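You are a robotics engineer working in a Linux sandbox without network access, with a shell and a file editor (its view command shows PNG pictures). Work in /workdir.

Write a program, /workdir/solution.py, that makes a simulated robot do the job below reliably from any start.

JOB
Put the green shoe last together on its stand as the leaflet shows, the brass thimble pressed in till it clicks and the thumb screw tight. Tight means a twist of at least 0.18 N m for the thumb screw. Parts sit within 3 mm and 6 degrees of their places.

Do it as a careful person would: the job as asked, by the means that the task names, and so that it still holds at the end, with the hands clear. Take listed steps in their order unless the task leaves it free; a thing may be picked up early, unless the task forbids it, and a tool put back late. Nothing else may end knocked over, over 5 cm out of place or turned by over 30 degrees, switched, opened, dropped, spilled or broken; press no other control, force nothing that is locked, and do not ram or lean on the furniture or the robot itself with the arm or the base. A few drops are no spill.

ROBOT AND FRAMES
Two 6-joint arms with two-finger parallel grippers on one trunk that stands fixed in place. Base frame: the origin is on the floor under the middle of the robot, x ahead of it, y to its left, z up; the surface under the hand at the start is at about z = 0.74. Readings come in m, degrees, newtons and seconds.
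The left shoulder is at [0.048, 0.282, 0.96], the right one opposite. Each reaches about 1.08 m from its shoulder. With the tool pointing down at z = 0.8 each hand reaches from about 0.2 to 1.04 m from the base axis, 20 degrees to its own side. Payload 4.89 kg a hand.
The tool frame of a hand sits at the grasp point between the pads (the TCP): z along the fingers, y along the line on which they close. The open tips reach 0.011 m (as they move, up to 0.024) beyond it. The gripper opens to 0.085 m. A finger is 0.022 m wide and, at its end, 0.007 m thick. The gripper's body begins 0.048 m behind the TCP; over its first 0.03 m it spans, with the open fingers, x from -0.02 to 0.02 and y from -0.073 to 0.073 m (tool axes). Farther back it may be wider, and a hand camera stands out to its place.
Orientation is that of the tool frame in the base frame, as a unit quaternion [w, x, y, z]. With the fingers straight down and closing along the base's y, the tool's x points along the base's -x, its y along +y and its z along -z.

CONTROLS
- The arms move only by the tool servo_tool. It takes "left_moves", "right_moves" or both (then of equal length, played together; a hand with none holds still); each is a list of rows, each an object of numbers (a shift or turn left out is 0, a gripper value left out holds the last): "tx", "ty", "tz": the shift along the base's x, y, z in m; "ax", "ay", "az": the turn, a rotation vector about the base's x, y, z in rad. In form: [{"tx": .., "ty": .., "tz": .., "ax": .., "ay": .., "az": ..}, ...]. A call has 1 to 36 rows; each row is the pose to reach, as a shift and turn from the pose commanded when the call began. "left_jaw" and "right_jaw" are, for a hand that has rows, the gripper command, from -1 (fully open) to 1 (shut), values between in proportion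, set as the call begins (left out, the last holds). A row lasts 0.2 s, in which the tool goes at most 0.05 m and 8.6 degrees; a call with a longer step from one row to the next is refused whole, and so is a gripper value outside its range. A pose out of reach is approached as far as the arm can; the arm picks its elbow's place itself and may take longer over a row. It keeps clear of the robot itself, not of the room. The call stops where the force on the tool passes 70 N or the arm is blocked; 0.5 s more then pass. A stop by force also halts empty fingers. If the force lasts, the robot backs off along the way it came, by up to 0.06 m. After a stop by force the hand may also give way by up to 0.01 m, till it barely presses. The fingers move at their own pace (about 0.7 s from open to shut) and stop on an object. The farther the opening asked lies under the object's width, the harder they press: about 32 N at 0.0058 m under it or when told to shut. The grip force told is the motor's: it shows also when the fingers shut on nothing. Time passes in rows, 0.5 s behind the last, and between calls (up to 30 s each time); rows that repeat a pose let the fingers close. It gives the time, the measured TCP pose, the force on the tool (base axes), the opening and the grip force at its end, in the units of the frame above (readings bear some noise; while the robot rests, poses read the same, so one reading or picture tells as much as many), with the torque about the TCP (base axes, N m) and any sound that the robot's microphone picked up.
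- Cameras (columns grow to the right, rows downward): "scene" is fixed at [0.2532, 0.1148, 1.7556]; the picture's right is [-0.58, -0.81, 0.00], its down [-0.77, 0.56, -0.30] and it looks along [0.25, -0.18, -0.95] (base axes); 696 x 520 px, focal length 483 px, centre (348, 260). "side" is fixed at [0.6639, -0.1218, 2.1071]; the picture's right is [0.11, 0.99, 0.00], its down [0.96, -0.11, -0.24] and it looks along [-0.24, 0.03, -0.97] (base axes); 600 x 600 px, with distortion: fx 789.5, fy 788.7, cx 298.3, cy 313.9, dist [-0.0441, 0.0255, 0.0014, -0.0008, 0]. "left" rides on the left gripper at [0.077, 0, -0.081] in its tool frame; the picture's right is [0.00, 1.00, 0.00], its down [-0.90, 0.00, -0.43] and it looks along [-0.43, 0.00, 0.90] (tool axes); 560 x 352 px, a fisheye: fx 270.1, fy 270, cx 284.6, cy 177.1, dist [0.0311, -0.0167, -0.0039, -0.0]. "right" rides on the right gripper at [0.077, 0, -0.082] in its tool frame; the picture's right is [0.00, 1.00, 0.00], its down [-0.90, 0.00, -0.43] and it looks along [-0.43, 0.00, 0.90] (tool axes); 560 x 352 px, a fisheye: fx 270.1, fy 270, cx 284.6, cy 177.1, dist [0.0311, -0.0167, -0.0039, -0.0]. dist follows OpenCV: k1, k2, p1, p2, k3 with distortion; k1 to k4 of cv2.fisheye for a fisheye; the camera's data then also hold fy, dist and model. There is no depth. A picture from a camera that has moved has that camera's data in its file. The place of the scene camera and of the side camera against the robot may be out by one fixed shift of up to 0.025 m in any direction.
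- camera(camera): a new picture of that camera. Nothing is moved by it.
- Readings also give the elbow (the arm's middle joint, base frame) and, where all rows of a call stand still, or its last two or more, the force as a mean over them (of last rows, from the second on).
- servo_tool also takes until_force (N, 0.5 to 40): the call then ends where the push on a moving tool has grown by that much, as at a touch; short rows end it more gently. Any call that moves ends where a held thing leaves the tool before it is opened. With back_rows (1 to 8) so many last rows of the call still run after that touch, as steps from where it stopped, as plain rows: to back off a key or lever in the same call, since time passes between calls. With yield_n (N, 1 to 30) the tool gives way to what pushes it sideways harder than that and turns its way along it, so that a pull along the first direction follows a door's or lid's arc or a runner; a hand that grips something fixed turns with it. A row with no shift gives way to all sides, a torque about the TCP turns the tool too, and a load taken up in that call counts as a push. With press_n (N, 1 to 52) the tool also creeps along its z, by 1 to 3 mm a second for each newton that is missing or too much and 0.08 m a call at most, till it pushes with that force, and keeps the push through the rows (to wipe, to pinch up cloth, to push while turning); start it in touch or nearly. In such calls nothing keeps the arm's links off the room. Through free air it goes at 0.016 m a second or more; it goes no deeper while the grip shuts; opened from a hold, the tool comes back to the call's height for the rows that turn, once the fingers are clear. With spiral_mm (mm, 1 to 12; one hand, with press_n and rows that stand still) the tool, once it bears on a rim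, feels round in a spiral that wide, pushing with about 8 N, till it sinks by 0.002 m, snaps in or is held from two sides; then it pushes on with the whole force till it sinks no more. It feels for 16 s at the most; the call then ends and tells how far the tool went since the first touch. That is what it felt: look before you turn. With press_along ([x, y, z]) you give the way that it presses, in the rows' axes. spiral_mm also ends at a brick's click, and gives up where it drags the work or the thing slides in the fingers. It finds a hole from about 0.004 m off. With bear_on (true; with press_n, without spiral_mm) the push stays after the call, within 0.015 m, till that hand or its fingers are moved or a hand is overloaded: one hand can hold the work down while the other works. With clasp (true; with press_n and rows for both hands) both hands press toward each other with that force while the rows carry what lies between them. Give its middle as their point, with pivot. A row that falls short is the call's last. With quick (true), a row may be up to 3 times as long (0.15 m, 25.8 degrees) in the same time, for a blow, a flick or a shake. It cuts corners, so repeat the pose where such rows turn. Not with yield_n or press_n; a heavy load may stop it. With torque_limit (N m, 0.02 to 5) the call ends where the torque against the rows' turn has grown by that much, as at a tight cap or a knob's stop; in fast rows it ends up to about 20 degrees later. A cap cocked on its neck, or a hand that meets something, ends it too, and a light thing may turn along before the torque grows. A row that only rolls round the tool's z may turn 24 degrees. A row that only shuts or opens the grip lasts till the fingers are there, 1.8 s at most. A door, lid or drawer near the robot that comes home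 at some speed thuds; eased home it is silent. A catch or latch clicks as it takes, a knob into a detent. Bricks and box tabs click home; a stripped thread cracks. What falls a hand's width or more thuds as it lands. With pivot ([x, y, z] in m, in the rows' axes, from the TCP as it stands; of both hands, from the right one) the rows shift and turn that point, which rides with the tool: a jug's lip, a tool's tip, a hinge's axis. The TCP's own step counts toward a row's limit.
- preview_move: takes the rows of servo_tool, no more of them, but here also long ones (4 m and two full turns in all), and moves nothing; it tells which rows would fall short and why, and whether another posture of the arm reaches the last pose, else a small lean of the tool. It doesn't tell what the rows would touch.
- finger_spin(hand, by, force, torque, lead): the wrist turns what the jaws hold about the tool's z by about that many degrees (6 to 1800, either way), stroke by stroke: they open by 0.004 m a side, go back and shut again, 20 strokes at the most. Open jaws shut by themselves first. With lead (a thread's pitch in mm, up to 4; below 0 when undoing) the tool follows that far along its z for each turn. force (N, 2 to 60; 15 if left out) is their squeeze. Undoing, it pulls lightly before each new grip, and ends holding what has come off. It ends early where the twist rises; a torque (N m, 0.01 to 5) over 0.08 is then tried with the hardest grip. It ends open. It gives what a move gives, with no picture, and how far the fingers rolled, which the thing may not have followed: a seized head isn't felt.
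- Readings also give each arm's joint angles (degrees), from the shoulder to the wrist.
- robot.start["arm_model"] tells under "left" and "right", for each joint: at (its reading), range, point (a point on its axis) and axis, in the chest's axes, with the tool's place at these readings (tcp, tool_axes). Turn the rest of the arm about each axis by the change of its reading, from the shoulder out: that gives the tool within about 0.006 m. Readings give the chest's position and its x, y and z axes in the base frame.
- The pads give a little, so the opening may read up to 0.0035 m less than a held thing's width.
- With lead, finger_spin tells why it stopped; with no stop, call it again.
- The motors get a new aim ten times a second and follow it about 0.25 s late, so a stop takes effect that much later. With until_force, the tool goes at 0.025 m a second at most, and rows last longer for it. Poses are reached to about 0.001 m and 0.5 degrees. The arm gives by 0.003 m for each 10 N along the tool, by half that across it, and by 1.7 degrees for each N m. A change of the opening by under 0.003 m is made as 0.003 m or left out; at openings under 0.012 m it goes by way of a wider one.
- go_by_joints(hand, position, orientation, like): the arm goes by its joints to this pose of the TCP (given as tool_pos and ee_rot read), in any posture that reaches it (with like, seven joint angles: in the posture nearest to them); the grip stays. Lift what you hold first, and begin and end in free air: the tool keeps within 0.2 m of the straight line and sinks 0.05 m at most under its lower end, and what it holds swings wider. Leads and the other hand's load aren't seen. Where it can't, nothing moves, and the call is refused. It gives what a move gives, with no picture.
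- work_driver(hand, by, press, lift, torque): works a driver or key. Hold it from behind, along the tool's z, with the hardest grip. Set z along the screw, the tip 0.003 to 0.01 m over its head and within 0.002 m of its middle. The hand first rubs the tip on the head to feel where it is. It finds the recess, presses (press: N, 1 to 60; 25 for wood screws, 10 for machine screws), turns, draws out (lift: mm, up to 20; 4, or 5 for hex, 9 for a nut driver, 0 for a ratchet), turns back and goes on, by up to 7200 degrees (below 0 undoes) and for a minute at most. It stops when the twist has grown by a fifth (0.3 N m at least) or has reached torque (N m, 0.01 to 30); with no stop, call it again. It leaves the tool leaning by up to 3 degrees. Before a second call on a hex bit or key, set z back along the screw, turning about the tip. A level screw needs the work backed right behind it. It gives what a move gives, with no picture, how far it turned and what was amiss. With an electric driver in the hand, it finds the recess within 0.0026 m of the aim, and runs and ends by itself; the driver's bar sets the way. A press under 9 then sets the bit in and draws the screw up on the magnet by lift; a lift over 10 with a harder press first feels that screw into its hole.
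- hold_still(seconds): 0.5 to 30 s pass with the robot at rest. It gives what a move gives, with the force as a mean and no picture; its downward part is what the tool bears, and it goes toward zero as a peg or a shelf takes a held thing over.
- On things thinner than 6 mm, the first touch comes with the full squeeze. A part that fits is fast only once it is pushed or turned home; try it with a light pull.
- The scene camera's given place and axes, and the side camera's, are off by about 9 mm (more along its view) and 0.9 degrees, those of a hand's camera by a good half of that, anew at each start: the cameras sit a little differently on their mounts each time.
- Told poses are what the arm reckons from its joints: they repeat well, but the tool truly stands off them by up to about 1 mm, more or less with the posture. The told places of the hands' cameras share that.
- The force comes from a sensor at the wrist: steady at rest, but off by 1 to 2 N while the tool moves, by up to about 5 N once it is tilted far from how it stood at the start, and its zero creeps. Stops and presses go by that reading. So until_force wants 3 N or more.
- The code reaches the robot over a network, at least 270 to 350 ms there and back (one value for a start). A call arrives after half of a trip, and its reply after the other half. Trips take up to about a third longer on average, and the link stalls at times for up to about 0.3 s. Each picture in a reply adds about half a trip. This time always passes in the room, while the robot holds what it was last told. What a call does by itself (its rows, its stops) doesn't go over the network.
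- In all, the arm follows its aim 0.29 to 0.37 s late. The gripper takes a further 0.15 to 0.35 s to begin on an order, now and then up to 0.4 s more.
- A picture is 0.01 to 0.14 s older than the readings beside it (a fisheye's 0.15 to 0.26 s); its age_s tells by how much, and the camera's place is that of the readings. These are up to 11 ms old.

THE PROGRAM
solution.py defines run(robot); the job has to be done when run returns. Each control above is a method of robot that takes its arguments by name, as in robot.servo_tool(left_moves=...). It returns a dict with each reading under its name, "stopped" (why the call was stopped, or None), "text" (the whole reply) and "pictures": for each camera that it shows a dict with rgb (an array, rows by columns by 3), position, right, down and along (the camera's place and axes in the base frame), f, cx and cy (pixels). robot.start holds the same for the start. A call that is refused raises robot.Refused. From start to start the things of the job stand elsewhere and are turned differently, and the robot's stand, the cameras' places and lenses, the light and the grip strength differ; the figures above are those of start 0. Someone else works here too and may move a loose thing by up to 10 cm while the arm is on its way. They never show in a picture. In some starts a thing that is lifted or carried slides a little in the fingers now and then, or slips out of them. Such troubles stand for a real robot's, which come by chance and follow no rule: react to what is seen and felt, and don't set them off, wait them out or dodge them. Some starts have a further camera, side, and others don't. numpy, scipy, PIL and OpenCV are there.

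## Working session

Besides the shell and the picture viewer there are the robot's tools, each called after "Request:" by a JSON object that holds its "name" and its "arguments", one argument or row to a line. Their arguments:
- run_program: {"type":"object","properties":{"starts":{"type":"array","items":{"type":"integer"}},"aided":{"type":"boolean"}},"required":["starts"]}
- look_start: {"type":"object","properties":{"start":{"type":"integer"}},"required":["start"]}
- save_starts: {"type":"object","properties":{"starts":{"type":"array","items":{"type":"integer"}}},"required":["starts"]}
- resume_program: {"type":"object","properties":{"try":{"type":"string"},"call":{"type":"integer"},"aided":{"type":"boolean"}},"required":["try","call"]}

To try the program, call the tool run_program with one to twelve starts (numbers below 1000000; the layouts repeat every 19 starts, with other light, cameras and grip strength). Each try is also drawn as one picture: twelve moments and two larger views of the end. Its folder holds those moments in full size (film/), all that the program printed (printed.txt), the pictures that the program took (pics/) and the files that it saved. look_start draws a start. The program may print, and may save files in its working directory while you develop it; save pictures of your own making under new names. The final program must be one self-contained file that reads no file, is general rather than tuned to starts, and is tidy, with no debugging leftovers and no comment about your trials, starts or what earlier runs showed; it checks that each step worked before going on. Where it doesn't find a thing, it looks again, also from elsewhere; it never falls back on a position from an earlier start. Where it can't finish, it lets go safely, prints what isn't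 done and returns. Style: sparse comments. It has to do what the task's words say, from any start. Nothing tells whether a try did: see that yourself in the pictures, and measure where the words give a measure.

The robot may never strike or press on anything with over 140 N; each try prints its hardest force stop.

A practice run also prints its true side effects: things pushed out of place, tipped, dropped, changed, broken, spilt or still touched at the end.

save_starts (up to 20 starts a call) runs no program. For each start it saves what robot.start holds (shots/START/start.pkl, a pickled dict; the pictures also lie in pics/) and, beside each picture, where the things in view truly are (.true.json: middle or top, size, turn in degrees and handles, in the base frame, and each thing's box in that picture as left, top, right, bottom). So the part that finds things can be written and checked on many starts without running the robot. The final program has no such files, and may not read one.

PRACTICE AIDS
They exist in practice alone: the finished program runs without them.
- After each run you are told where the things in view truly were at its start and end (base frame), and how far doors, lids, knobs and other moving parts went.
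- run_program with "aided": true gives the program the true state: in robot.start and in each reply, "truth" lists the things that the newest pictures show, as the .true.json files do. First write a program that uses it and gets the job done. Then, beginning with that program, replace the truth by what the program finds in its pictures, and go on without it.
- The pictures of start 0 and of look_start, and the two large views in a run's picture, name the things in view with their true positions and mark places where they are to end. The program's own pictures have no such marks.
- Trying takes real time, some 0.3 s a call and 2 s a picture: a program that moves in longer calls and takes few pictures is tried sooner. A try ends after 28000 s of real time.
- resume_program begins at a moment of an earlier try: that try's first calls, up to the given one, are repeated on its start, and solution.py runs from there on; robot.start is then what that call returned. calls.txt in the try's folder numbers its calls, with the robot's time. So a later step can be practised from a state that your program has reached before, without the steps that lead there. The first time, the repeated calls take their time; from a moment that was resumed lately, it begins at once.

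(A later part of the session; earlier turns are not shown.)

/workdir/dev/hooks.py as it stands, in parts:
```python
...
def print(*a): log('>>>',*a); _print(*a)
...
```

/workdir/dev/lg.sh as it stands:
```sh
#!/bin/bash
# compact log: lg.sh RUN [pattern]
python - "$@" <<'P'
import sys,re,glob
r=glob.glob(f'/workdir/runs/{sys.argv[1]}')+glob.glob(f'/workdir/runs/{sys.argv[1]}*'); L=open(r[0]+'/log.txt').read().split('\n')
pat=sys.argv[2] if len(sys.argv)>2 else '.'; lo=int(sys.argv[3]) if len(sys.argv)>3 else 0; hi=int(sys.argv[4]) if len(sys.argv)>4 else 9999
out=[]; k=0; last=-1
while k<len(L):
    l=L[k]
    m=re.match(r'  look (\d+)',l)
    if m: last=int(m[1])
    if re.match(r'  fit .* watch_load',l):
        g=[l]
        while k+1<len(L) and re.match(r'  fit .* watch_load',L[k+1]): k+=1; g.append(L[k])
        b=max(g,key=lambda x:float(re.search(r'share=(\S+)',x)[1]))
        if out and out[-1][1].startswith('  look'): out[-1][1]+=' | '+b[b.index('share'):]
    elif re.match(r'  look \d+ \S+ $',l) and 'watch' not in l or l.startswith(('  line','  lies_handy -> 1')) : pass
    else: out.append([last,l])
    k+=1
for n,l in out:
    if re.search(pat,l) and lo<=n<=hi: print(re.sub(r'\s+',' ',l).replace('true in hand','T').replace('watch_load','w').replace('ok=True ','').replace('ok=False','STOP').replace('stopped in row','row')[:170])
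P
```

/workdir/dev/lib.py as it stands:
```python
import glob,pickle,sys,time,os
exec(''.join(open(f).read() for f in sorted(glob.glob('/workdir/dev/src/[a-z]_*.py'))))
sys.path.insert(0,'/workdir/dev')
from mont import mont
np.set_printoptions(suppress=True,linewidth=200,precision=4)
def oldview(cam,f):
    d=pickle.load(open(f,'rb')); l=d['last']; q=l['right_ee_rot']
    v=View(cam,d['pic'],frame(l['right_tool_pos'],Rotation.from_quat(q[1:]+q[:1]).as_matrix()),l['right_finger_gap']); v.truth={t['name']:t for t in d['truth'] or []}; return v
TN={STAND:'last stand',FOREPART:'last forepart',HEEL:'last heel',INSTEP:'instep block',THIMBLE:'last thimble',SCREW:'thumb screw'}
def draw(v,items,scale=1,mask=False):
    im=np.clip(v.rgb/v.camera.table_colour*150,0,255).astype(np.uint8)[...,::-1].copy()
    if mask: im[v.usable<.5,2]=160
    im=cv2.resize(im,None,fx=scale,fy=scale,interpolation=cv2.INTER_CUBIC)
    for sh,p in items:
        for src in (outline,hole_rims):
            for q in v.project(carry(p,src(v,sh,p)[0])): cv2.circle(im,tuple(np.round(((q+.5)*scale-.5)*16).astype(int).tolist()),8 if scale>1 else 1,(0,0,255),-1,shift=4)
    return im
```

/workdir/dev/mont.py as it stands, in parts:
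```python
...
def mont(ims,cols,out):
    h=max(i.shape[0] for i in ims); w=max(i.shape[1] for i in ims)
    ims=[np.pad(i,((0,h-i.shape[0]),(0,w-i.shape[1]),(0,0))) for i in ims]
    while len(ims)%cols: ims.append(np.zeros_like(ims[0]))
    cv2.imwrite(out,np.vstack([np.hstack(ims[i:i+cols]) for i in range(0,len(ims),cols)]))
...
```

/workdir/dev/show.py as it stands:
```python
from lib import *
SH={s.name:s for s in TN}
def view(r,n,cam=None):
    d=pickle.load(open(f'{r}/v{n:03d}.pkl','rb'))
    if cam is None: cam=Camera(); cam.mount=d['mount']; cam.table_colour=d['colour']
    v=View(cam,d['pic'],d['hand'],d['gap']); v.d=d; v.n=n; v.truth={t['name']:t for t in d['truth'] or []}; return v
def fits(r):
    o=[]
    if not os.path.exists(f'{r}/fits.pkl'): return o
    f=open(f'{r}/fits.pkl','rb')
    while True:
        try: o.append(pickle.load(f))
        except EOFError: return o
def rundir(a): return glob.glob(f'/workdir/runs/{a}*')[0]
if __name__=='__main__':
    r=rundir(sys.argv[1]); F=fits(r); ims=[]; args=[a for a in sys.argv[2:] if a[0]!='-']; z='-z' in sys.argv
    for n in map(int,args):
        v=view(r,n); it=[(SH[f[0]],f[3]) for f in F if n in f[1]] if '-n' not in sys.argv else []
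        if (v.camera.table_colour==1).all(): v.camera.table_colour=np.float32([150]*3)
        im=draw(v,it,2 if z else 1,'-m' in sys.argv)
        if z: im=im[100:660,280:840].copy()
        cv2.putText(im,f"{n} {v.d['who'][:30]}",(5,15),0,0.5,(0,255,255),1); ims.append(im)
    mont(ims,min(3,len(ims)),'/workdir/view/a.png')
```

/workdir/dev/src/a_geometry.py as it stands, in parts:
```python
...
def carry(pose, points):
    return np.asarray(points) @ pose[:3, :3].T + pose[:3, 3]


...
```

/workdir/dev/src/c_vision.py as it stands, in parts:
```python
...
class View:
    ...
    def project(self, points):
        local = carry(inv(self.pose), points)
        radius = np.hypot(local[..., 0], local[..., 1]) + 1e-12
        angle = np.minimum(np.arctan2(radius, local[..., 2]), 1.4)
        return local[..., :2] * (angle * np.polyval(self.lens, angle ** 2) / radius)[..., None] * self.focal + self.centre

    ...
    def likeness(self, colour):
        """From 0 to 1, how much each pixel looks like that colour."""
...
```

```bash
cd /workdir/dev; P='>>>|stray|grasps|locate th|search th|left the|spiral|close_on<(lay|take_pin|tig)|put_down|handy'; for s in 3 4; do echo == $s; ./lg.sh 018_start$s "$P" | cut -c1-150; done;  echo == 10; ./lg.sh 018_start10 "$P|reach" | head -22 | cut -c1-200
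```

```text
== 3
 100s lower_home<g [10] spiral STOP off=[ 0.6 -2.2 -5.4] z=0.7782 F=[1.1, 0.2, -2.2] gap=0.078 the right tool went since the first touch: [0.0007, -0.
 146s travel<fit_part [] STOP off=[-23. 1. 18.8] z=0.8694 F=[0.5, 0.3, -0.3] gap=0.0404 row 12 (right hand): the held thing left the tool; the command
>>> Trouble: the hand was stopped: row 12 (right hand): the held thing left the tool; the commanded pose is now the measured one
 stray_points heel near [543. -52. 869.] [[475.0, -52.0, 774.0], [779.0, -96.0, 750.0], [779.0, -288.0, 798.0]]
 stray_points heel near [475. -52. 774.] [[475.0, -52.0, 758.0]]
 locate_stray heel sure=0.57 middle [465.4 -55.4 770.9] z-axis [-0.81 -0.37 -0.46] y-axis [ 0.21 -0.91 0.37] low 0.7416 TRUE [0.467, -0.061, 0.772] ti
 lies_handy -> 0.0
 grasps heel n=162 0.1s [(67, 13, 49, 78), (74, 13, 36, 78), (75, 13, 26, 78), (82, 13, 21, 78)]
 238s close_on<lay_out [] off=[-0.2 0.2 0.1] z=0.7730 F=[0.6, 0.4, 1.0] gap=0.0804 
 251s put_down<lay_out [4] STOP off=[-0.4 0.1 6. ] z=0.7976 F=[0.9, 2.2, -0.2] gap=0.0804 
 294s lower_home<g [10] spiral STOP off=[ 1. 0.6 -33.1] z=0.8076 F=[-0.8, 0.1, 1.1] gap=0.0788 the right tool went since the first touch: [0.0009, 0.0
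 search thimble [(0.53, [479.0, -102.0])]
 locate thimble sure=0.62 at [ 478.7 -102. 740. ] yaw -110.3 moved 0
 lies_handy -> 0.0
 grasps thimble n=756 0.5s [(14, 30, 0, 29), (16, 30, 0, 29), (21, 30, 15, 29), (29, 160, 15, 36)]
 416s close_on<lay_out [] off=[0. 0. 0.3] z=0.7666 F=[-0.3, 1.1, 0.9] gap=0.0228 
 431s put_down<lay_out [4] STOP off=[-0.3 -0.1 1.8] z=0.7666 F=[0.2, 0.6, 0.3] gap=0.0228 
 locate thimble sure=0.81 at [ 439. -392.4 739.9] yaw 66.3 moved 3
 458s close_on<take_pin [] off=[0. 0. 0.1] z=0.7671 F=[1.0, 0.6, -0.4] gap=0.0208 
 search thumb screw [(0.4, [738.0, 276.0]), (0.36, [742.0, -103.0]), (0.32, [667.0, 2.0]), (0.26, [736.0, 338.0])]
 locate thumb screw sure=0.38 at [737.1 -90.6 740.2] yaw 98.5 moved 13
 locate thumb screw sure=0.38 at [ 739.8 -108.8 740.2] yaw 89.8 moved 18
 locate thumb screw sure=0.32 at [ 739.6 -119.2 740.2] yaw -89.9 moved 10
 locate thumb screw sure=0.44 at [668.5 1.6 740.1] yaw -152.5 moved 2
 locate thumb screw sure=0.64 at [669.2 1.1 740.1] yaw -150.6 moved 1
 lies_handy -> 0.0
 grasps thumb screw n=567 0.4s [(16, 29, 0, 26), (17, 29, 0, 26), (18, 29, 0, 26), (18, 9, 0, 28)]
 613s close_on<lay_out [] off=[0. 0. 0.1] z=0.7672 F=[0.0, -0.3, 0.7] gap=0.0248 
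 627s put_down<lay_out [4] STOP off=[ 0.6 -0.4 2.3] z=0.7674 F=[-0.2, -0.1, 0.6] gap=0.0248 
 locate thumb screw sure=0.37 at [ 441.3 -384.2 740. ] yaw 85.4 moved 6
 654s close_on<take_pin [] off=[0. 0. 0.1] z=0.7685 F=[0.2, 0.4, -0.2] gap=0.0256 
 658s travel<set_pin [] STOP off=[-111.3 -247.6 12.4] z=0.9053 F=[0.7, 0.6, -0.3] gap=0.0 row 6 (right hand): the held thing left the tool; the comman
>>> Trouble: the hand was stopped: row 6 (right hand): the held thing left the tool; the commanded pose is now the measured one
 stray_points thumb screw near [ 442. -363. 905.] [[438.0, -411.0, 750.0], [618.0, -183.0, 766.0], [618.0, -243.0, 750.0]]
 stray_points thumb screw near [ 438. -411. 750.] [[438.0, -391.0, 766.0], [394.0, -487.0, 838.0]]
 locate_stray thumb screw sure=0.58 middle [ 437.9 -403.8 750.1] z-axis [0.09 0.96 0.27] y-axis [ 0.73 -0.25 0.64] low 0.7406 TRUE [0.438, -0.405, 0.7
 locate thumb screw sure=0.41 at [ 436.7 -388.8 759.3] yaw 84.9 moved 13
 lies_handy -> 0.0
 grasps thumb screw n=477 0.3s [(-10, 85, 0, 26), (-10, -95, 0, 26), (-7, 85, 0, 26), (-7, -95, 0, 26)]
 747s close_on<lay_out [] off=[0.2 0.6 2.2] z=0.7887 F=[-0.8, 0.4, 5.6] gap=0.0 
>>> Trouble: the fingers missed the thumb screw
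 stray_points thumb screw near [ 442. -363. 905.] [[434.0, -387.0, 766.0], [614.0, -175.0, 774.0], [202.0, -379.0, 838.0]]
 stray_points thumb screw near [ 434. -387. 766.] [[430.0, -387.0, 766.0]]
 locate_stray thumb screw sure=0.34 middle [ 428.3 -391. 766.5] z-axis [ 0.34 0.1 -0.93] y-axis [-0.87 0.42 -0.27] low 0.7386 TRUE [0.433, -0.405, 0.7
 lies_handy -> 0.0
 grasps thumb screw n=387 0.3s [(46, 17, 45, 11), (47, 17, 45, 26), (49, 17, 45, 11), (52, 17, 45, 6)]
 827s close_on<lay_out [] off=[0. 0. 0.4] z=0.7678 F=[-0.9, 1.3, 1.4] gap=0.0108 
 838s put_down<lay_out [4] STOP off=[-0.1 0.4 16.2] z=0.7857 F=[-1.1, -0.1, 1.0] gap=0.01 
 locate thumb screw sure=0.53 at [ 445. -367.7 740. ] yaw 166.0 moved 5
 lies_handy -> 0.0
 grasps thumb screw n=369 0.3s [(-10, -14, 0, 26), (-7, -14, 0, 26), (-4, -14, 0, 26), (-3, -14, 0, 26)]
 865s close_on<lay_out [] off=[0.1 0. 0.1] z=0.7669 F=[0.3, -0.4, 1.3] gap=0.0248 
 877s put_down<lay_out [4] STOP off=[ 0.5 -0.2 2.1] z=0.7670 F=[-0.4, 0.5, 0.1] gap=0.0248 
 locate thumb screw sure=0.68 at [ 440.8 -363.5 740. ] yaw 90.6 moved 7
 902s close_on<take_pin [] off=[0. 0.1 0. ] z=0.7685 F=[1.0, 0.7, 0.2] gap=0.0252 
 942s close_on<tighten_screw [] off=[0. 0.3 0.1] z=0.8524 F=[-0.5, 0.8, 1.1] gap=0.0252 
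>>> The last is put together.
== 4
 79s travel<fit_part [] STOP off=[ 0.9 0. -0.2] z=0.8195 F=[-0.1, -0.5, 0.2] gap=0.068 row 19 (right hand): the held thing left the tool; the commande
>>> Trouble: the hand was stopped: row 19 (right hand): the held thing left the tool; the commanded pose is now the measured one
 stray_points forepart near [502. -69. 820.] [[499.0, -73.0, 774.0], [735.0, -89.0, 806.0], [699.0, -13.0, 782.0]]
 stray_points forepart near [499. -73. 774.] [[499.0, -73.0, 766.0]]
 locate_stray forepart sure=0.86 middle [501.7 -79.9 780.9] z-axis [ 0.01 -0. 1. ] y-axis [-0.01 -1. -0. ] low 0.7592 TRUE [0.502, -0.08, 0.78] tilt 0
 249s travel<fit_part [] STOP off=[-14.6 193.6 4.4] z=0.8622 F=[-0.2, -0.1, 0.0] gap=0.0272 row 10 (right hand): the held thing left the tool; the com
>>> Trouble: the hand was stopped: row 10 (right hand): the held thing left the tool; the commanded pose is now the measured one
 stray_points instep block near [481. 162. 862.] [[445.0, 126.0, 758.0], [705.0, 98.0, 774.0], [717.0, -6.0, 766.0]]
 stray_points instep block near [445. 126. 758.] [[445.0, 126.0, 750.0]]
 locate_stray instep block sure=0.58 middle [441.6 118.4 759.5] z-axis [ 0.19 -0.84 -0.51] y-axis [ 0.97 0.23 -0.01] low 0.7406 TRUE [0.441, 0.119, 0.
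 lies_handy -> 0.0
 grasps instep block n=126 0.1s [(61, -77, 30, 56), (64, 103, 15, 56), (64, -77, 30, 56), (66, 103, 15, 56)]
 335s close_on<lay_out [] off=[0.3 0. 0.1] z=0.7702 F=[-0.7, -0.7, 3.0] gap=0.0568 
 348s put_down<lay_out [4] STOP off=[ 0. -0.4 2.7] z=0.7714 F=[-1.2, 0.4, 0.9] gap=0.0568 
 search thimble [(0.55, [629.0, 20.0])]
 locate thimble sure=0.68 at [628.4 20.7 740. ] yaw -111.8 moved 1
 lies_handy -> 0.0
 grasps thimble n=728 0.5s [(56, 68, 0, 20), (56, -112, 0, 20), (58, 68, 0, 20), (58, -112, 0, 20)]
 454s close_on<lay_out [] off=[0. 0. 0.1] z=0.7665 F=[-0.3, -0.5, 0.8] gap=0.0207 
 470s put_down<lay_out [4] STOP off=[ 0.5 -0.1 1.7] z=0.7663 F=[-0.1, -0.2, 0.8] gap=0.0207 
 locate thimble sure=0.78 at [ 440.3 -346.9 740. ] yaw 90.4 moved 3
 496s close_on<take_pin [] off=[0. 0.1 0. ] z=0.7676 F=[-0.9, 0.7, 0.4] gap=0.0207 
 search thumb screw [(0.31, [296.0, 123.0]), (0.17, [604.0, 269.0]), (0.15, [266.0, -284.0]), (0.15, [692.0, -4.0])]
 locate thumb screw sure=0.54 at [295.8 122.8 739.9] yaw 80.9 moved 0
 locate thumb screw sure=0.53 at [295.1 122.4 739.9] yaw 80.8 moved 1
 lies_handy -> 0.0
 grasps thumb screw n=630 0.4s [(22, -9, 0, 52), (25, -9, 0, 52), (27, -9, 15, 52), (44, 41, 15, 27)]
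 598s close_on<lay_out [] off=[ 1.9 3.6 11.4] z=0.7764 F=[-0.1, 4.3, 24.8] gap=0.0165 
 614s put_down<lay_out [4] STOP off=[ 0.1 -0. 2. ] z=0.7766 F=[0.0, -0.3, 1.0] gap=0.0165 
 locate thumb screw sure=0.22 at [ 439.9 -336.8 740. ] yaw -41.9 moved 13
>>> Trouble: the thumb screw didn't stay as it was laid
 stray_points thumb screw near [ 440. -350. 740.] [[440.0, -354.0, 758.0], [540.0, -114.0, 790.0], [200.0, -358.0, 822.0]]
 stray_points thumb screw near [ 440. -354. 758.] [[440.0, -346.0, 766.0]]
 locate_stray thumb screw sure=0.58 middle [ 440.8 -359.9 749. ] z-axis [0.01 0.96 0.26] y-axis [ 0.63 -0.21 0.75] low 0.7397 TRUE [0.441, -0.361, 0.7
 locate thumb screw sure=0.44 at [ 439.9 -345. 756.9] yaw 90.5 moved 14
 lies_handy -> 0.0
 grasps thumb screw n=523 0.4s [(-10, -89, 0, 26), (-10, 91, 0, 26), (-7, -89, 0, 26), (-7, 91, 0, 26)]
 706s close_on<lay_out [] off=[1.4 0.5 4.2] z=0.7886 F=[-0.6, 1.4, 12.8] gap=0.0 
>>> Trouble: the fingers missed the thumb screw
 stray_points thumb screw near [ 440. -350. 740.] [[440.0, -346.0, 766.0], [516.0, -110.0, 822.0], [420.0, -262.0, 838.0]]
 stray_points thumb screw near [ 440. -346. 766.] [[440.0, -346.0, 758.0], [492.0, -286.0, 838.0], [404.0, -414.0, 830.0]]
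 locate_stray thumb screw sure=0.54 middle [ 441.6 -362.5 752.9] z-axis [-0.05 1. 0.05] y-axis [ 0.48 -0.02 0.88] low 0.7406 TRUE [0.441, -0.364, 0.75
 lies_handy -> 0.0
 grasps thumb screw n=462 0.3s [(-6, -87, 0, 26), (-6, 93, 0, 26), (-3, -87, 0, 26), (-3, 93, 0, 26)]
 782s close_on<lay_out [] off=[0. 0. 0.] z=0.7660 F=[-0.4, 0.0, 0.8] gap=0.0252 
 791s put_down<lay_out [4] STOP off=[-0.6 0.6 1.9] z=0.7675 F=[0.2, -0.3, 0.2] gap=0.0252 
 locate thumb screw sure=0.67 at [ 439.6 -342.3 740. ] yaw 89.6 moved 8
 822s close_on<take_pin [] off=[0.1 0.1 0.2] z=0.7693 F=[-0.6, 0.3, 1.3] gap=0.0252 
 854s set_pin<tighten_screw [8] spiral STOP off=[ -5.2 -0.1 -27.4] z=0.8512 F=[-0.5, 0.2, 3.2] gap=0.0252 the right tool went since the first touch: [
 875s close_on<tighten_screw [] off=[ 0.1 -0.1 0.1] z=0.8526 F=[0.7, -1.3, 0.9] gap=0.0252 
>>> The last is put together.
== 10
 111s lower_home<g [10] spiral off=[ 1. -2.3 -6. ] z=0.7757 F=[-10.3, -11.3, 5.9] gap=0.0787 the right tool went since the first touch: [0.0008, -0.0021, -0.0002] 
>>> Trouble: the fingers missed the instep block
 search thimble [(0.67, [379.0, 253.0])]
 locate thimble sure=0.86 at [380.7 248.1 740. ] yaw -61.9 moved 5
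 lies_handy -> 0.0
 grasps thimble n=752 0.5s [(13, 98, 0, 22), (13, -82, 0, 22), (19, 98, 0, 22), (19, -82, 0, 22)]
 365s close_on<lay_out [] off=[0. 0. 0.3] z=0.7696 F=[0.9, -0.7, 0.4] gap=0.0228 
 370s travel<put_down [] STOP off=[-48.7 496.8 67. ] z=0.8667 F=[1.1, -1.2, -0.3] gap=0.0 row 9 (right hand): the held thing left the tool; the commanded pose is now the 
>>> Trouble: the hand was stopped: row 9 (right hand): the held thing left the tool; the commanded pose is now the measured one
 stray_points thimble near [392. 166. 867.] [[304.0, 282.0, 758.0], [308.0, 198.0, 838.0]]
 stray_points thimble near [304. 282. 758.] [[304.0, 282.0, 750.0]]
 locate_stray thimble sure=0.98 middle [296.6 288. 749.5] z-axis [ 0.91 -0.42 0.04] y-axis [-0.27 -0.51 0.82] low 0.7398 TRUE [0.297, 0.288, 0.751] tilt 73
 422s travel<close_look [] off=[ 2.2 -7. 43.9] z=0.8889 F=[1.4, -0.9, 0.0] gap=0.0752 right hand out of reach, approached as far as the arm can: row 9 (row 9: the arm wou
 424s travel<close_look [] off=[ 2.2 -7. 44. ] z=0.8890 F=[1.6, -0.9, 0.4] gap=0.0752 right hand out of reach, approached as far as the arm can: row 1 (row 1: the arm wou
>>> Trouble: the hand can't reach its aim
 stray_points thimble near [392. 166. 867.] [[304.0, 286.0, 750.0], [300.0, 226.0, 838.0], [348.0, 226.0, 838.0]]
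 stray_points thimble near [304. 286. 750.] [[304.0, 282.0, 750.0]]
 locate_stray thimble sure=0.98 middle [296.3 287.9 749.9] z-axis [ 0.9 -0.43 0.05] y-axis [ 0.27 0.48 -0.83] low 0.7403 TRUE [0.297, 0.288, 0.751] tilt 73
 476s travel<close_look [] off=[ 3.7 -1.1 41.2] z=0.8862 F=[1.5, -1.3, -0.6] gap=0.0752 right hand out of reach, approached as far as the arm can: row 8 (row 8: the arm w
 478s travel<close_look [] off=[ 3.8 -1.1 41.2] z=0.8862 F=[1.3, -0.8, -0.1] gap=0.0752 right hand out of reach, approached as far as the arm can: row 1 (row 1: the arm w
>>> Trouble: the hand can't reach its aim
 stray_points thimble near [392. 166. 867.] [[300.0, 290.0, 750.0], [308.0, 206.0, 830.0]]
```

```bash
cd /workdir/dev; ./lg.sh 018_start3 . 13 20 | cut -c1-200; echo; ./lg.sh 018_start10 . 12 22 | cut -c1-200;  ./lg.sh 018_start10 'insp'; python - <<'E'
from show import *
for a in ('018_start3','018_start4'):
    print(a,[(f[1][-1],len(f[1]),round(float(f[4]),2)) for f in fits(rundir(a)) if f[0]=='thumb screw'])
E
```

```text
 fit forepart take_part<fetch share=0.92 change=[-0.2 0.4 0.1 0. -0. 0. ] 
 look 14 w<take_part T [11.1 -1.5 -3.8] tilt 0 yaw-hand 90 | share=0.92 change=[-0.1 -0.2 0.6 0.7 -0.1 -0. ] 
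 look 15 w<fit_part T [12.7 -1.6 -1.2] tilt 1 yaw-hand 89 | share=0.94 change=[ 0.1 2.3 -2.7 -0.8 -1.3 -1.4] 
 90s lower_home<g [6] STOP off=[ 1.1 -0.5 8.6] z=0.7836 F=[-0.9, 0.6, -1.9] gap=0.078 
 look 16 w<lower_home T [13. -2.2 -1.3] tilt 1 yaw-hand 88 | share=0.80 change=[ 0.3 -0. 0.1 -0.1 0.1 -0.2] 
 100s lower_home<g [10] spiral STOP off=[ 0.6 -2.2 -5.4] z=0.7782 F=[1.1, 0.2, -2.2] gap=0.078 the right tool went since the first touch: [0.0007, -0.0021, -0.0044] row 6
 look 17 w<lower_home T [13.7 -1.8 -1.7] tilt 0 yaw-hand 88 | share=0.73 change=[-0.1 0.7 0.5 -1.2 0. -0.2] 
 lower_home -> 1.0
 fit stand inspect<fit_part share=0.97 change=[-0. 0.5 -3.5 -0.2 -0. -0. ] on stand=[-0. 0.5 -3.5 -0.2 -0. -0. ]
 fit forepart inspect<fit_part share=0.84 change=[-0.9 2.5 -0. 0.1 -0.1 -1.9] on stand=[-0.9 2. 0.8 0.1 -0.1 -1.8]
 search heel [(0.89, [432.0, -12.0]), (0.62, [603.0, -384.0]), (0.57, [663.0, -396.0]), (0.46, [669.0, 84.0])]
 locate heel sure=0.93 at [433.9 -10.3 740.6] yaw -32.3 moved 3
 133s close_on<take_part [] off=[ 0. -0.1 0.3] z=0.7900 F=[0.4, 0.4, -0.3] gap=0.0788 

 locate forepart sure=0.90 at [ 340.2 -290.7 740.5] yaw 54.9 moved 1
 71s close_on<take_part [] off=[ 0. 0. -0.4] z=0.7582 F=[-0.3, -0.5, 5.8] gap=0.0787 
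 fit forepart take_part<fetch share=0.97 change=[ 0.3 0.8 0.1 0. -0. -0.3] 
 look 14 w<take_part T [11.6 -1.6 -3.4] tilt 1 yaw-hand 90 | share=0.97 change=[ 0.1 -0.4 0.7 0.4 -0.2 -0.1] 
 look 15 w<fit_part T [12.1 -1.8 -3.8] tilt 1 yaw-hand 89 | share=0.95 change=[ 0.3 -0.1 0.2 0.2 0.1 -0. ] 
 92s lower_home<g [6] STOP off=[ 0.7 -0.1 9.8] z=0.7817 F=[0.4, -0.6, -2.8] gap=0.079 
 look 16 w<lower_home T [11.6 -1.4 -4.3] tilt 0 yaw-hand 89 | share=0.89 change=[ 0.2 0.1 -0. 0. -0.1 -0.1] 
 111s lower_home<g [10] spiral off=[ 1. -2.3 -6. ] z=0.7757 F=[-10.3, -11.3, 5.9] gap=0.0787 the right tool went since the first touch: [0.0008, -0.0021, -0.0002] 
 look 17 w<lower_home T [12.7 -1.3 -4.1] tilt 0 yaw-hand 89 | share=0.85 change=[ 0. 0.4 -0.4 -1.1 -0.2 -0.6] 
 lower_home -> 1.0
 fit stand inspect<fit_part share=0.98 change=[-0.3 0.1 -2.4 -0.1 0. -0. ] on stand=[-0.3 0.1 -2.4 -0.1 0. -0. ]
 fit forepart inspect<fit_part share=0.89 change=[-0.9 2.5 -0.2 0.1 -0.1 -3.3] on stand=[-0.6 2.4 0.6 0.1 -0.1 -3.3]
 search heel [(0.9, [351.0, 144.0]), (0.59, [324.0, -276.0]), (0.57, [369.0, -300.0]), (0.51, [486.0, 192.0])]
 locate heel sure=0.92 at [349. 142.7 740.8] yaw -93.5 moved 2
 152s close_on<take_part [] off=[ 0. -0.1 0.2] z=0.7902 F=[0.7, -1.0, 0.0] gap=0.0787 
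 fit heel take_part<fetch share=1.00 change=[ 0.5 -0.8 0. 0.1 -0.1 0.4] 
 look 22 w<take_part T [-0.4 -5.3 20.2] tilt 0 yaw-hand -180 | share=1.00 change=[-0. 0.4 0. 0.1 -0.1 -0.1] 
 fit stand inspect<fit_part share=0.98 change=[-0.3 0.1 -2.4 -0.1 0. -0. ] on stand=[-0.3 0.1 -2.4 -0.1 0. -0. ]
 fit forepart inspect<fit_part share=0.89 change=[-0.9 2.5 -0.2 0.1 -0.1 -3.3] on stand=[-0.6 2.4 0.6 0.1 -0.1 -3.3]
 fit stand inspect<fit_part share=1.00 change=[ 0.2 0. -2.5 -0. -0. 0. ] on stand=[ 0.2 0. -2.5 -0. -0. 0. ]
 fit forepart inspect<fit_part share=0.87 change=[ 0.1 0. -0.2 0.1 -0.1 0. ] on stand=[-0.6 2.4 0.4 0.2 -0.2 -3.3]
 fit heel inspect<fit_part share=0.88 change=[ 0.2 -0.2 0.1 -0.2 -0.2 -0.2] on stand=[-8.2 2.5 0.9 -0.2 -0.2 -3.5]
 fit stand inspect<work share=0.99 change=[-0.1 -0.1 -2.6 -0. 0. 0. ] on stand=[-0.1 -0.1 -2.6 -0. 0. 0. ]
 fit forepart inspect<work share=0.86 change=[-0.2 -0.1 0.1 -0.1 -0.1 0.1] on stand=[-0.7 2.4 0.5 0.1 -0.4 -3.2]
 fit heel inspect<work share=0.88 change=[-0. -0. 0.2 -0.1 -0.1 0.2] on stand=[-8.2 2.5 1. -0.4 -0.3 -3.4]
 fit stand inspect<fit_part share=1.00 change=[ 0. 0.1 -2.7 -0. 0. -0. ] on stand=[ 0. 0.1 -2.7 -0. 0. -0. ]
 fit forepart inspect<fit_part share=0.87 change=[ 0.1 0.4 -0.3 0. 0. 0.2] on stand=[-0.6 2.6 0.2 0.1 -0.3 -2.9]
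 fit heel inspect<fit_part share=0.87 change=[ 0. 0.1 -0. -0. -0. 0.3] on stand=[-8.1 2.5 1. -0.4 -0.3 -3. ]
 fit instep block inspect<fit_part share=1.00 change=[-0.3 -0.1 -0.2 0. 0. -0. ] on stand=[-3.7 2. 0.6 0. 0. -3.2]
 fit stand inspect<work share=0.99 change=[-0.1 -0.1 -2.5 0. -0. 0. ] on stand=[-0.1 -0.1 -2.5 0. -0. 0. ]
 fit forepart inspect<work share=0.86 change=[-0.1 -0.2 0.2 0.1 -0. -0. ] on stand=[-0.7 2.6 0.4 0.2 -0.4 -2.9]
 fit heel inspect<work share=0.87 change=[-0.1 -0. 0.2 0. 0. -0.1] on stand=[-8.2 2.6 1.2 -0.4 -0.3 -3.2]
 fit instep block inspect<work share=1.00 change=[-0.1 -0. 0.2 0. -0. -0. ] on stand=[-3.7 2.1 0.8 0. -0. -3.2]
 fit stand inspect<work share=0.99 change=[ 0. -0. -2.8 -0. 0. 0. ] on stand=[ 0. -0. -2.8 -0. 0. 0. ]
 fit forepart inspect<work share=0.87 change=[-0.1 -0.3 -0.1 0. -0. 0. ] on stand=[-0.7 2.3 0.3 0.2 -0.4 -3. ]
 fit heel inspect<work share=0.89 change=[ 0. -0.1 -0.2 0. -0.1 -0.3] on stand=[-8.2 2.5 1. -0.4 -0.3 -3.5]
 fit instep block inspect<work share=1.00 change=[ 0.1 -0.2 -0.2 0. -0. 0. ] on stand=[-3.7 1.9 0.6 0. -0. -3.2]
 fit stand inspect<work share=0.98 change=[ 0.1 0.1 -2.5 -0. -0. -0.1] on stand=[ 0.1 0.1 -2.5 -0. -0. -0.1]
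 fit forepart inspect<work share=0.86 change=[ 0.1 0.1 0.2 0. -0. -0.1] on stand=[-0.8 2.3 0.5 0.2 -0.4 -3. ]
 fit heel inspect<work share=0.88 change=[0.1 0.2 0.5 0.1 0.1 0.3] on stand=[-8.1 2.6 1.5 -0.3 -0.3 -3.2]
 fit instep block inspect<work share=1.00 change=[ 0.1 0. 0.5 -0. 0. 0. ] on stand=[-3.7 1.9 1. 0. -0. -3.2]
 fit stand inspect<work share=1.00 change=[-0.2 -0. -2.5 -0. 0. 0. ] on stand=[-0.2 -0. -2.5 -0. 0. 0. ]
 fit forepart inspect<work share=0.85 change=[-0.2 0.2 -0.3 -0. 0. 0.2] on stand=[-0.7 2.6 0.2 0.2 -0.4 -2.8]
 fit heel inspect<work share=0.85 change=[-0.2 -0.2 -0.5 -0. -0.1 0.1] on stand=[-8.1 2.4 1. -0.3 -0.4 -3.1]
 fit instep block inspect<work share=1.00 change=[-0.2 0.1 -0.5 0. -0. -0. ] on stand=[-3.7 1.9 0.6 0. -0. -3.2]
 fit stand inspect<work share=0.99 change=[ 0.2 -0.1 -2.7 -0. 0. 0. ] on stand=[ 0.2 -0.1 -2.7 -0. 0. 0. ]
 fit forepart inspect<work share=0.84 change=[ 0.2 -0.3 0.4 0. -0. -0. ] on stand=[-0.8 2.4 0.6 0.2 -0.4 -2.9]
 fit heel inspect<work share=0.87 change=[ 0.2 0.1 0.1 -0.1 -0. -0.3] on stand=[-8.2 2.6 1.1 -0.4 -0.4 -3.5]
 fit instep block inspect<work share=1.00 change=[0.2 0.1 0.1 0. 0. 0. ] on stand=[-3.7 2.2 0.7 0. -0. -3.2]
 fit stand inspect<work share=0.99 change=[ 0. 0.1 -2.6 -0. 0. -0. ] on stand=[ 0. 0.1 -2.6 -0. 0. -0. ]
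 fit forepart inspect<work share=0.88 change=[ 0.1 0.1 -0.3 -0. -0. -0.1] on stand=[-0.7 2.4 0.3 0.2 -0.5 -3. ]
 fit heel inspect<work share=0.87 change=[ 0. -0.1 -0. 0. 0. 0.1] on stand=[-8.2 2.4 1. -0.4 -0.3 -3.4]
 fit instep block inspect<work share=1.00 change=[ 0.1 -0.2 -0. 0. -0. 0. ] on stand=[-3.6 1.8 0.7 0. -0. -3.2]
 fit stand inspect<work share=0.99 change=[ 0.1 -0.1 -2.7 -0. 0. -0. ] on stand=[ 0.1 -0.1 -2.7 -0. 0. -0. ]
 fit forepart inspect<work share=0.86 change=[ 0.1 -0.1 -0. 0. -0. -0.1] on stand=[-0.7 2.4 0.3 0.2 -0.5 -3. ]
 fit heel inspect<work share=0.89 change=[ 0.1 0. 0.1 0. -0. -0.1] on stand=[-8.2 2.6 1.2 -0.4 -0.4 -3.5]
 fit instep block inspect<work share=1.00 change=[0. 0. 0.1 0. 0. 0. ] on stand=[-3.7 1.9 0.8 0. -0. -3.2]
 fit stand inspect<work share=0.99 change=[-0.2 -0.1 -2.5 -0. 0. 0. ] on stand=[-0.2 -0.1 -2.5 -0. 0. 0. ]
 fit forepart inspect<work share=0.88 change=[-0.2 0. 0. -0. -0. 0.1] on stand=[-0.7 2.5 0.3 0.2 -0.5 -3. ]
 fit heel inspect<work share=0.86 change=[-0.1 -0.2 -0. -0. 0.1 0.2] on stand=[-8.2 2.4 1.2 -0.4 -0.3 -3.3]
 fit instep block inspect<work share=1.00 change=[-0.1 -0.1 -0. 0. -0. -0. ] on stand=[-3.6 1.9 0.7 0. -0. -3.2]
 fit stand inspect<work share=0.99 change=[ 0.1 0.4 -2.5 -0. 0. -0.1] on stand=[ 0.1 0.4 -2.5 -0. 0. -0.1]
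 fit forepart inspect<work share=0.86 change=[ 0.1 0.6 -0.2 -0. -0. -0. ] on stand=[-0.8 2.7 0.1 0.2 -0.5 -2.9]
 fit heel inspect<work share=0.84 change=[ 0. 0.5 -0.2 0.1 -0.1 0.3] on stand=[-8.1 2.5 1. -0.3 -0.4 -3. ]
 fit instep block inspect<work share=1.00 change=[-0. 0.5 -0.1 0. -0. -0. ] on stand=[-3.8 2. 0.6 0. -0. -3.2]
 fit stand inspect<work share=0.99 change=[-0.1 -0.3 -2.6 -0. 0. -0. ] on stand=[-0.1 -0.3 -2.6 -0. 0. -0. ]
 fit forepart inspect<work share=0.86 change=[-0. -0.4 0. 0. 0. 0.1] on stand=[-0.7 2.5 0.2 0.2 -0.5 -2.8]
 fit heel inspect<work share=0.86 change=[ 0. -0.2 0.2 0. -0. 0.2] on stand=[-8. 2.6 1.2 -0.3 -0.4 -2.7]
 fit instep block inspect<work share=1.00 change=[-0. -0.3 0.2 0. 0. 0. ] on stand=[-3.7 2. 0.8 0.1 -0. -3.2]
 fit stand inspect<work share=0.99 change=[ 0.1 0.1 -2.6 -0.1 0. 0. ] on stand=[ 0.1 0.1 -2.6 -0.1 0. 0. ]
 fit forepart inspect<work share=0.83 change=[ 0. -0.2 0.5 -0. -0. -0.2] on stand=[-0.7 2.2 0.6 0.2 -0.5 -3. ]
 fit heel inspect<work share=0.87 change=[ 0. 0.1 0.2 -0.1 -0. -0.5] on stand=[-8.1 2.6 1.4 -0.3 -0.4 -3.2]
 fit instep block inspect<work share=1.00 change=[ 0.1 0. 0.1 -0. 0. 0. ] on stand=[-3.7 1.9 0.9 0. -0. -3.2]
 fit stand inspect<work share=0.99 change=[-0.1 -0.2 -2.5 -0. 0. 0. ] on stand=[-0.1 -0.2 -2.5 -0. 0. 0. ]
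 fit forepart inspect<work share=0.87 change=[-0.1 0.2 -0.2 -0. -0. 0.2] on stand=[-0.8 2.6 0.4 0.2 -0.5 -2.9]
 fit heel inspect<work share=0.88 change=[-0.1 -0.3 -0.4 -0. 0. 0. ] on stand=[-8.2 2.5 0.9 -0.4 -0.4 -3.2]
 fit instep block inspect<work share=1.00 change=[-0.1 -0.1 -0.3 0. 0. -0. ] on stand=[-3.7 2.1 0.6 0.1 -0. -3.2]
 fit stand inspect<work share=0.99 change=[ 0.2 0.2 -2.6 -0. -0. -0. ] on stand=[ 0.2 0.2 -2.6 -0. -0. -0. ]
 fit forepart inspect<work share=0.84 change=[ 0.2 0.1 -0. 0. 0. -0.1] on stand=[-0.8 2.4 0.4 0.2 -0.5 -2.9]
 fit heel inspect<work share=0.89 change=[ 0.2 0.3 0.3 0.1 -0. 0.1] on stand=[-8.1 2.6 1.3 -0.3 -0.4 -3.1]
 fit instep block inspect<work share=1.00 change=[ 0.1 0.1 0.2 -0. 0. 0. ] on stand=[-3.8 1.9 0.8 0.1 -0. -3.2]
 fit stand inspect<work share=0.99 change=[-0.1 -0.1 -2.6 -0. 0. 0. ] on stand=[-0.1 -0.1 -2.6 -0. 0. 0. ]
 fit forepart inspect<work share=0.85 change=[-0. -0.1 0. -0. -0. -0. ] on stand=[-0.7 2.4 0.4 0.2 -0.5 -3. ]
 fit heel inspect<work share=0.88 change=[-0.1 -0.2 -0.3 -0. -0. -0.2] on stand=[-8.2 2.5 1. -0.4 -0.4 -3.4]
 fit instep block inspect<work share=1.00 change=[ 0. -0. -0.1 0. 0. 0. ] on stand=[-3.6 2. 0.7 0.1 0. -3.2]
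018_start3 [(69, 5, 0.38), (70, 1, 0.38), (71, 1, 0.32), (76, 5, 0.44), (77, 1, 0.64), (78, 1, 0.37), (89, 2, 0.58), (90, 1, 0.41), (101, 2, 0.34), (102, 1, 0.53), (103, 1, 0.68)]
018_start4 [(75, 4, 0.54), (76, 1, 0.53), (77, 1, 0.22), (88, 2, 0.58), (89, 1, 0.44), (100, 3, 0.54), (101, 1, 0.67)]
```

```bash
cd /workdir/dev; cat > ts.py <<'E'
from show import *
ims=[]
for a in sys.argv[1:]:
    run,n=a.split(':'); r=rundir(run); n=int(n); v=view(r,n); f=[f for f in fits(r) if n in f[1]][-1]; shape,p=SH[f[0]],f[3]
    c=v.project(carry(p,shape.middle)).astype(int); x,y=np.clip(c[0]-70,0,420),np.clip(c[1]-70,0,212)
    im=draw(v,[(shape,p)],2)[2*y:2*y+280,2*x:2*x+280].copy(); cv2.putText(im,f'{a[-11:]} {f[4]:.2f}',(3,14),0,0.5,(0,255,255),1)
    L=cv2.resize(np.uint8(255*v.likeness(shape.colour)),None,fx=2,fy=2)[2*y:2*y+280,2*x:2*x+280]
    ims.append(np.r_[im,np.dstack([L]*3)])
mont(ims,min(7,len(ims)),'/workdir/view/a.png')
E
python ts.py 018_start3:67 018_start3:70 018_start3:77 018_start3:78 018_start3:101 018_start4:76 018_start4:77
```

```text
(no output)
```

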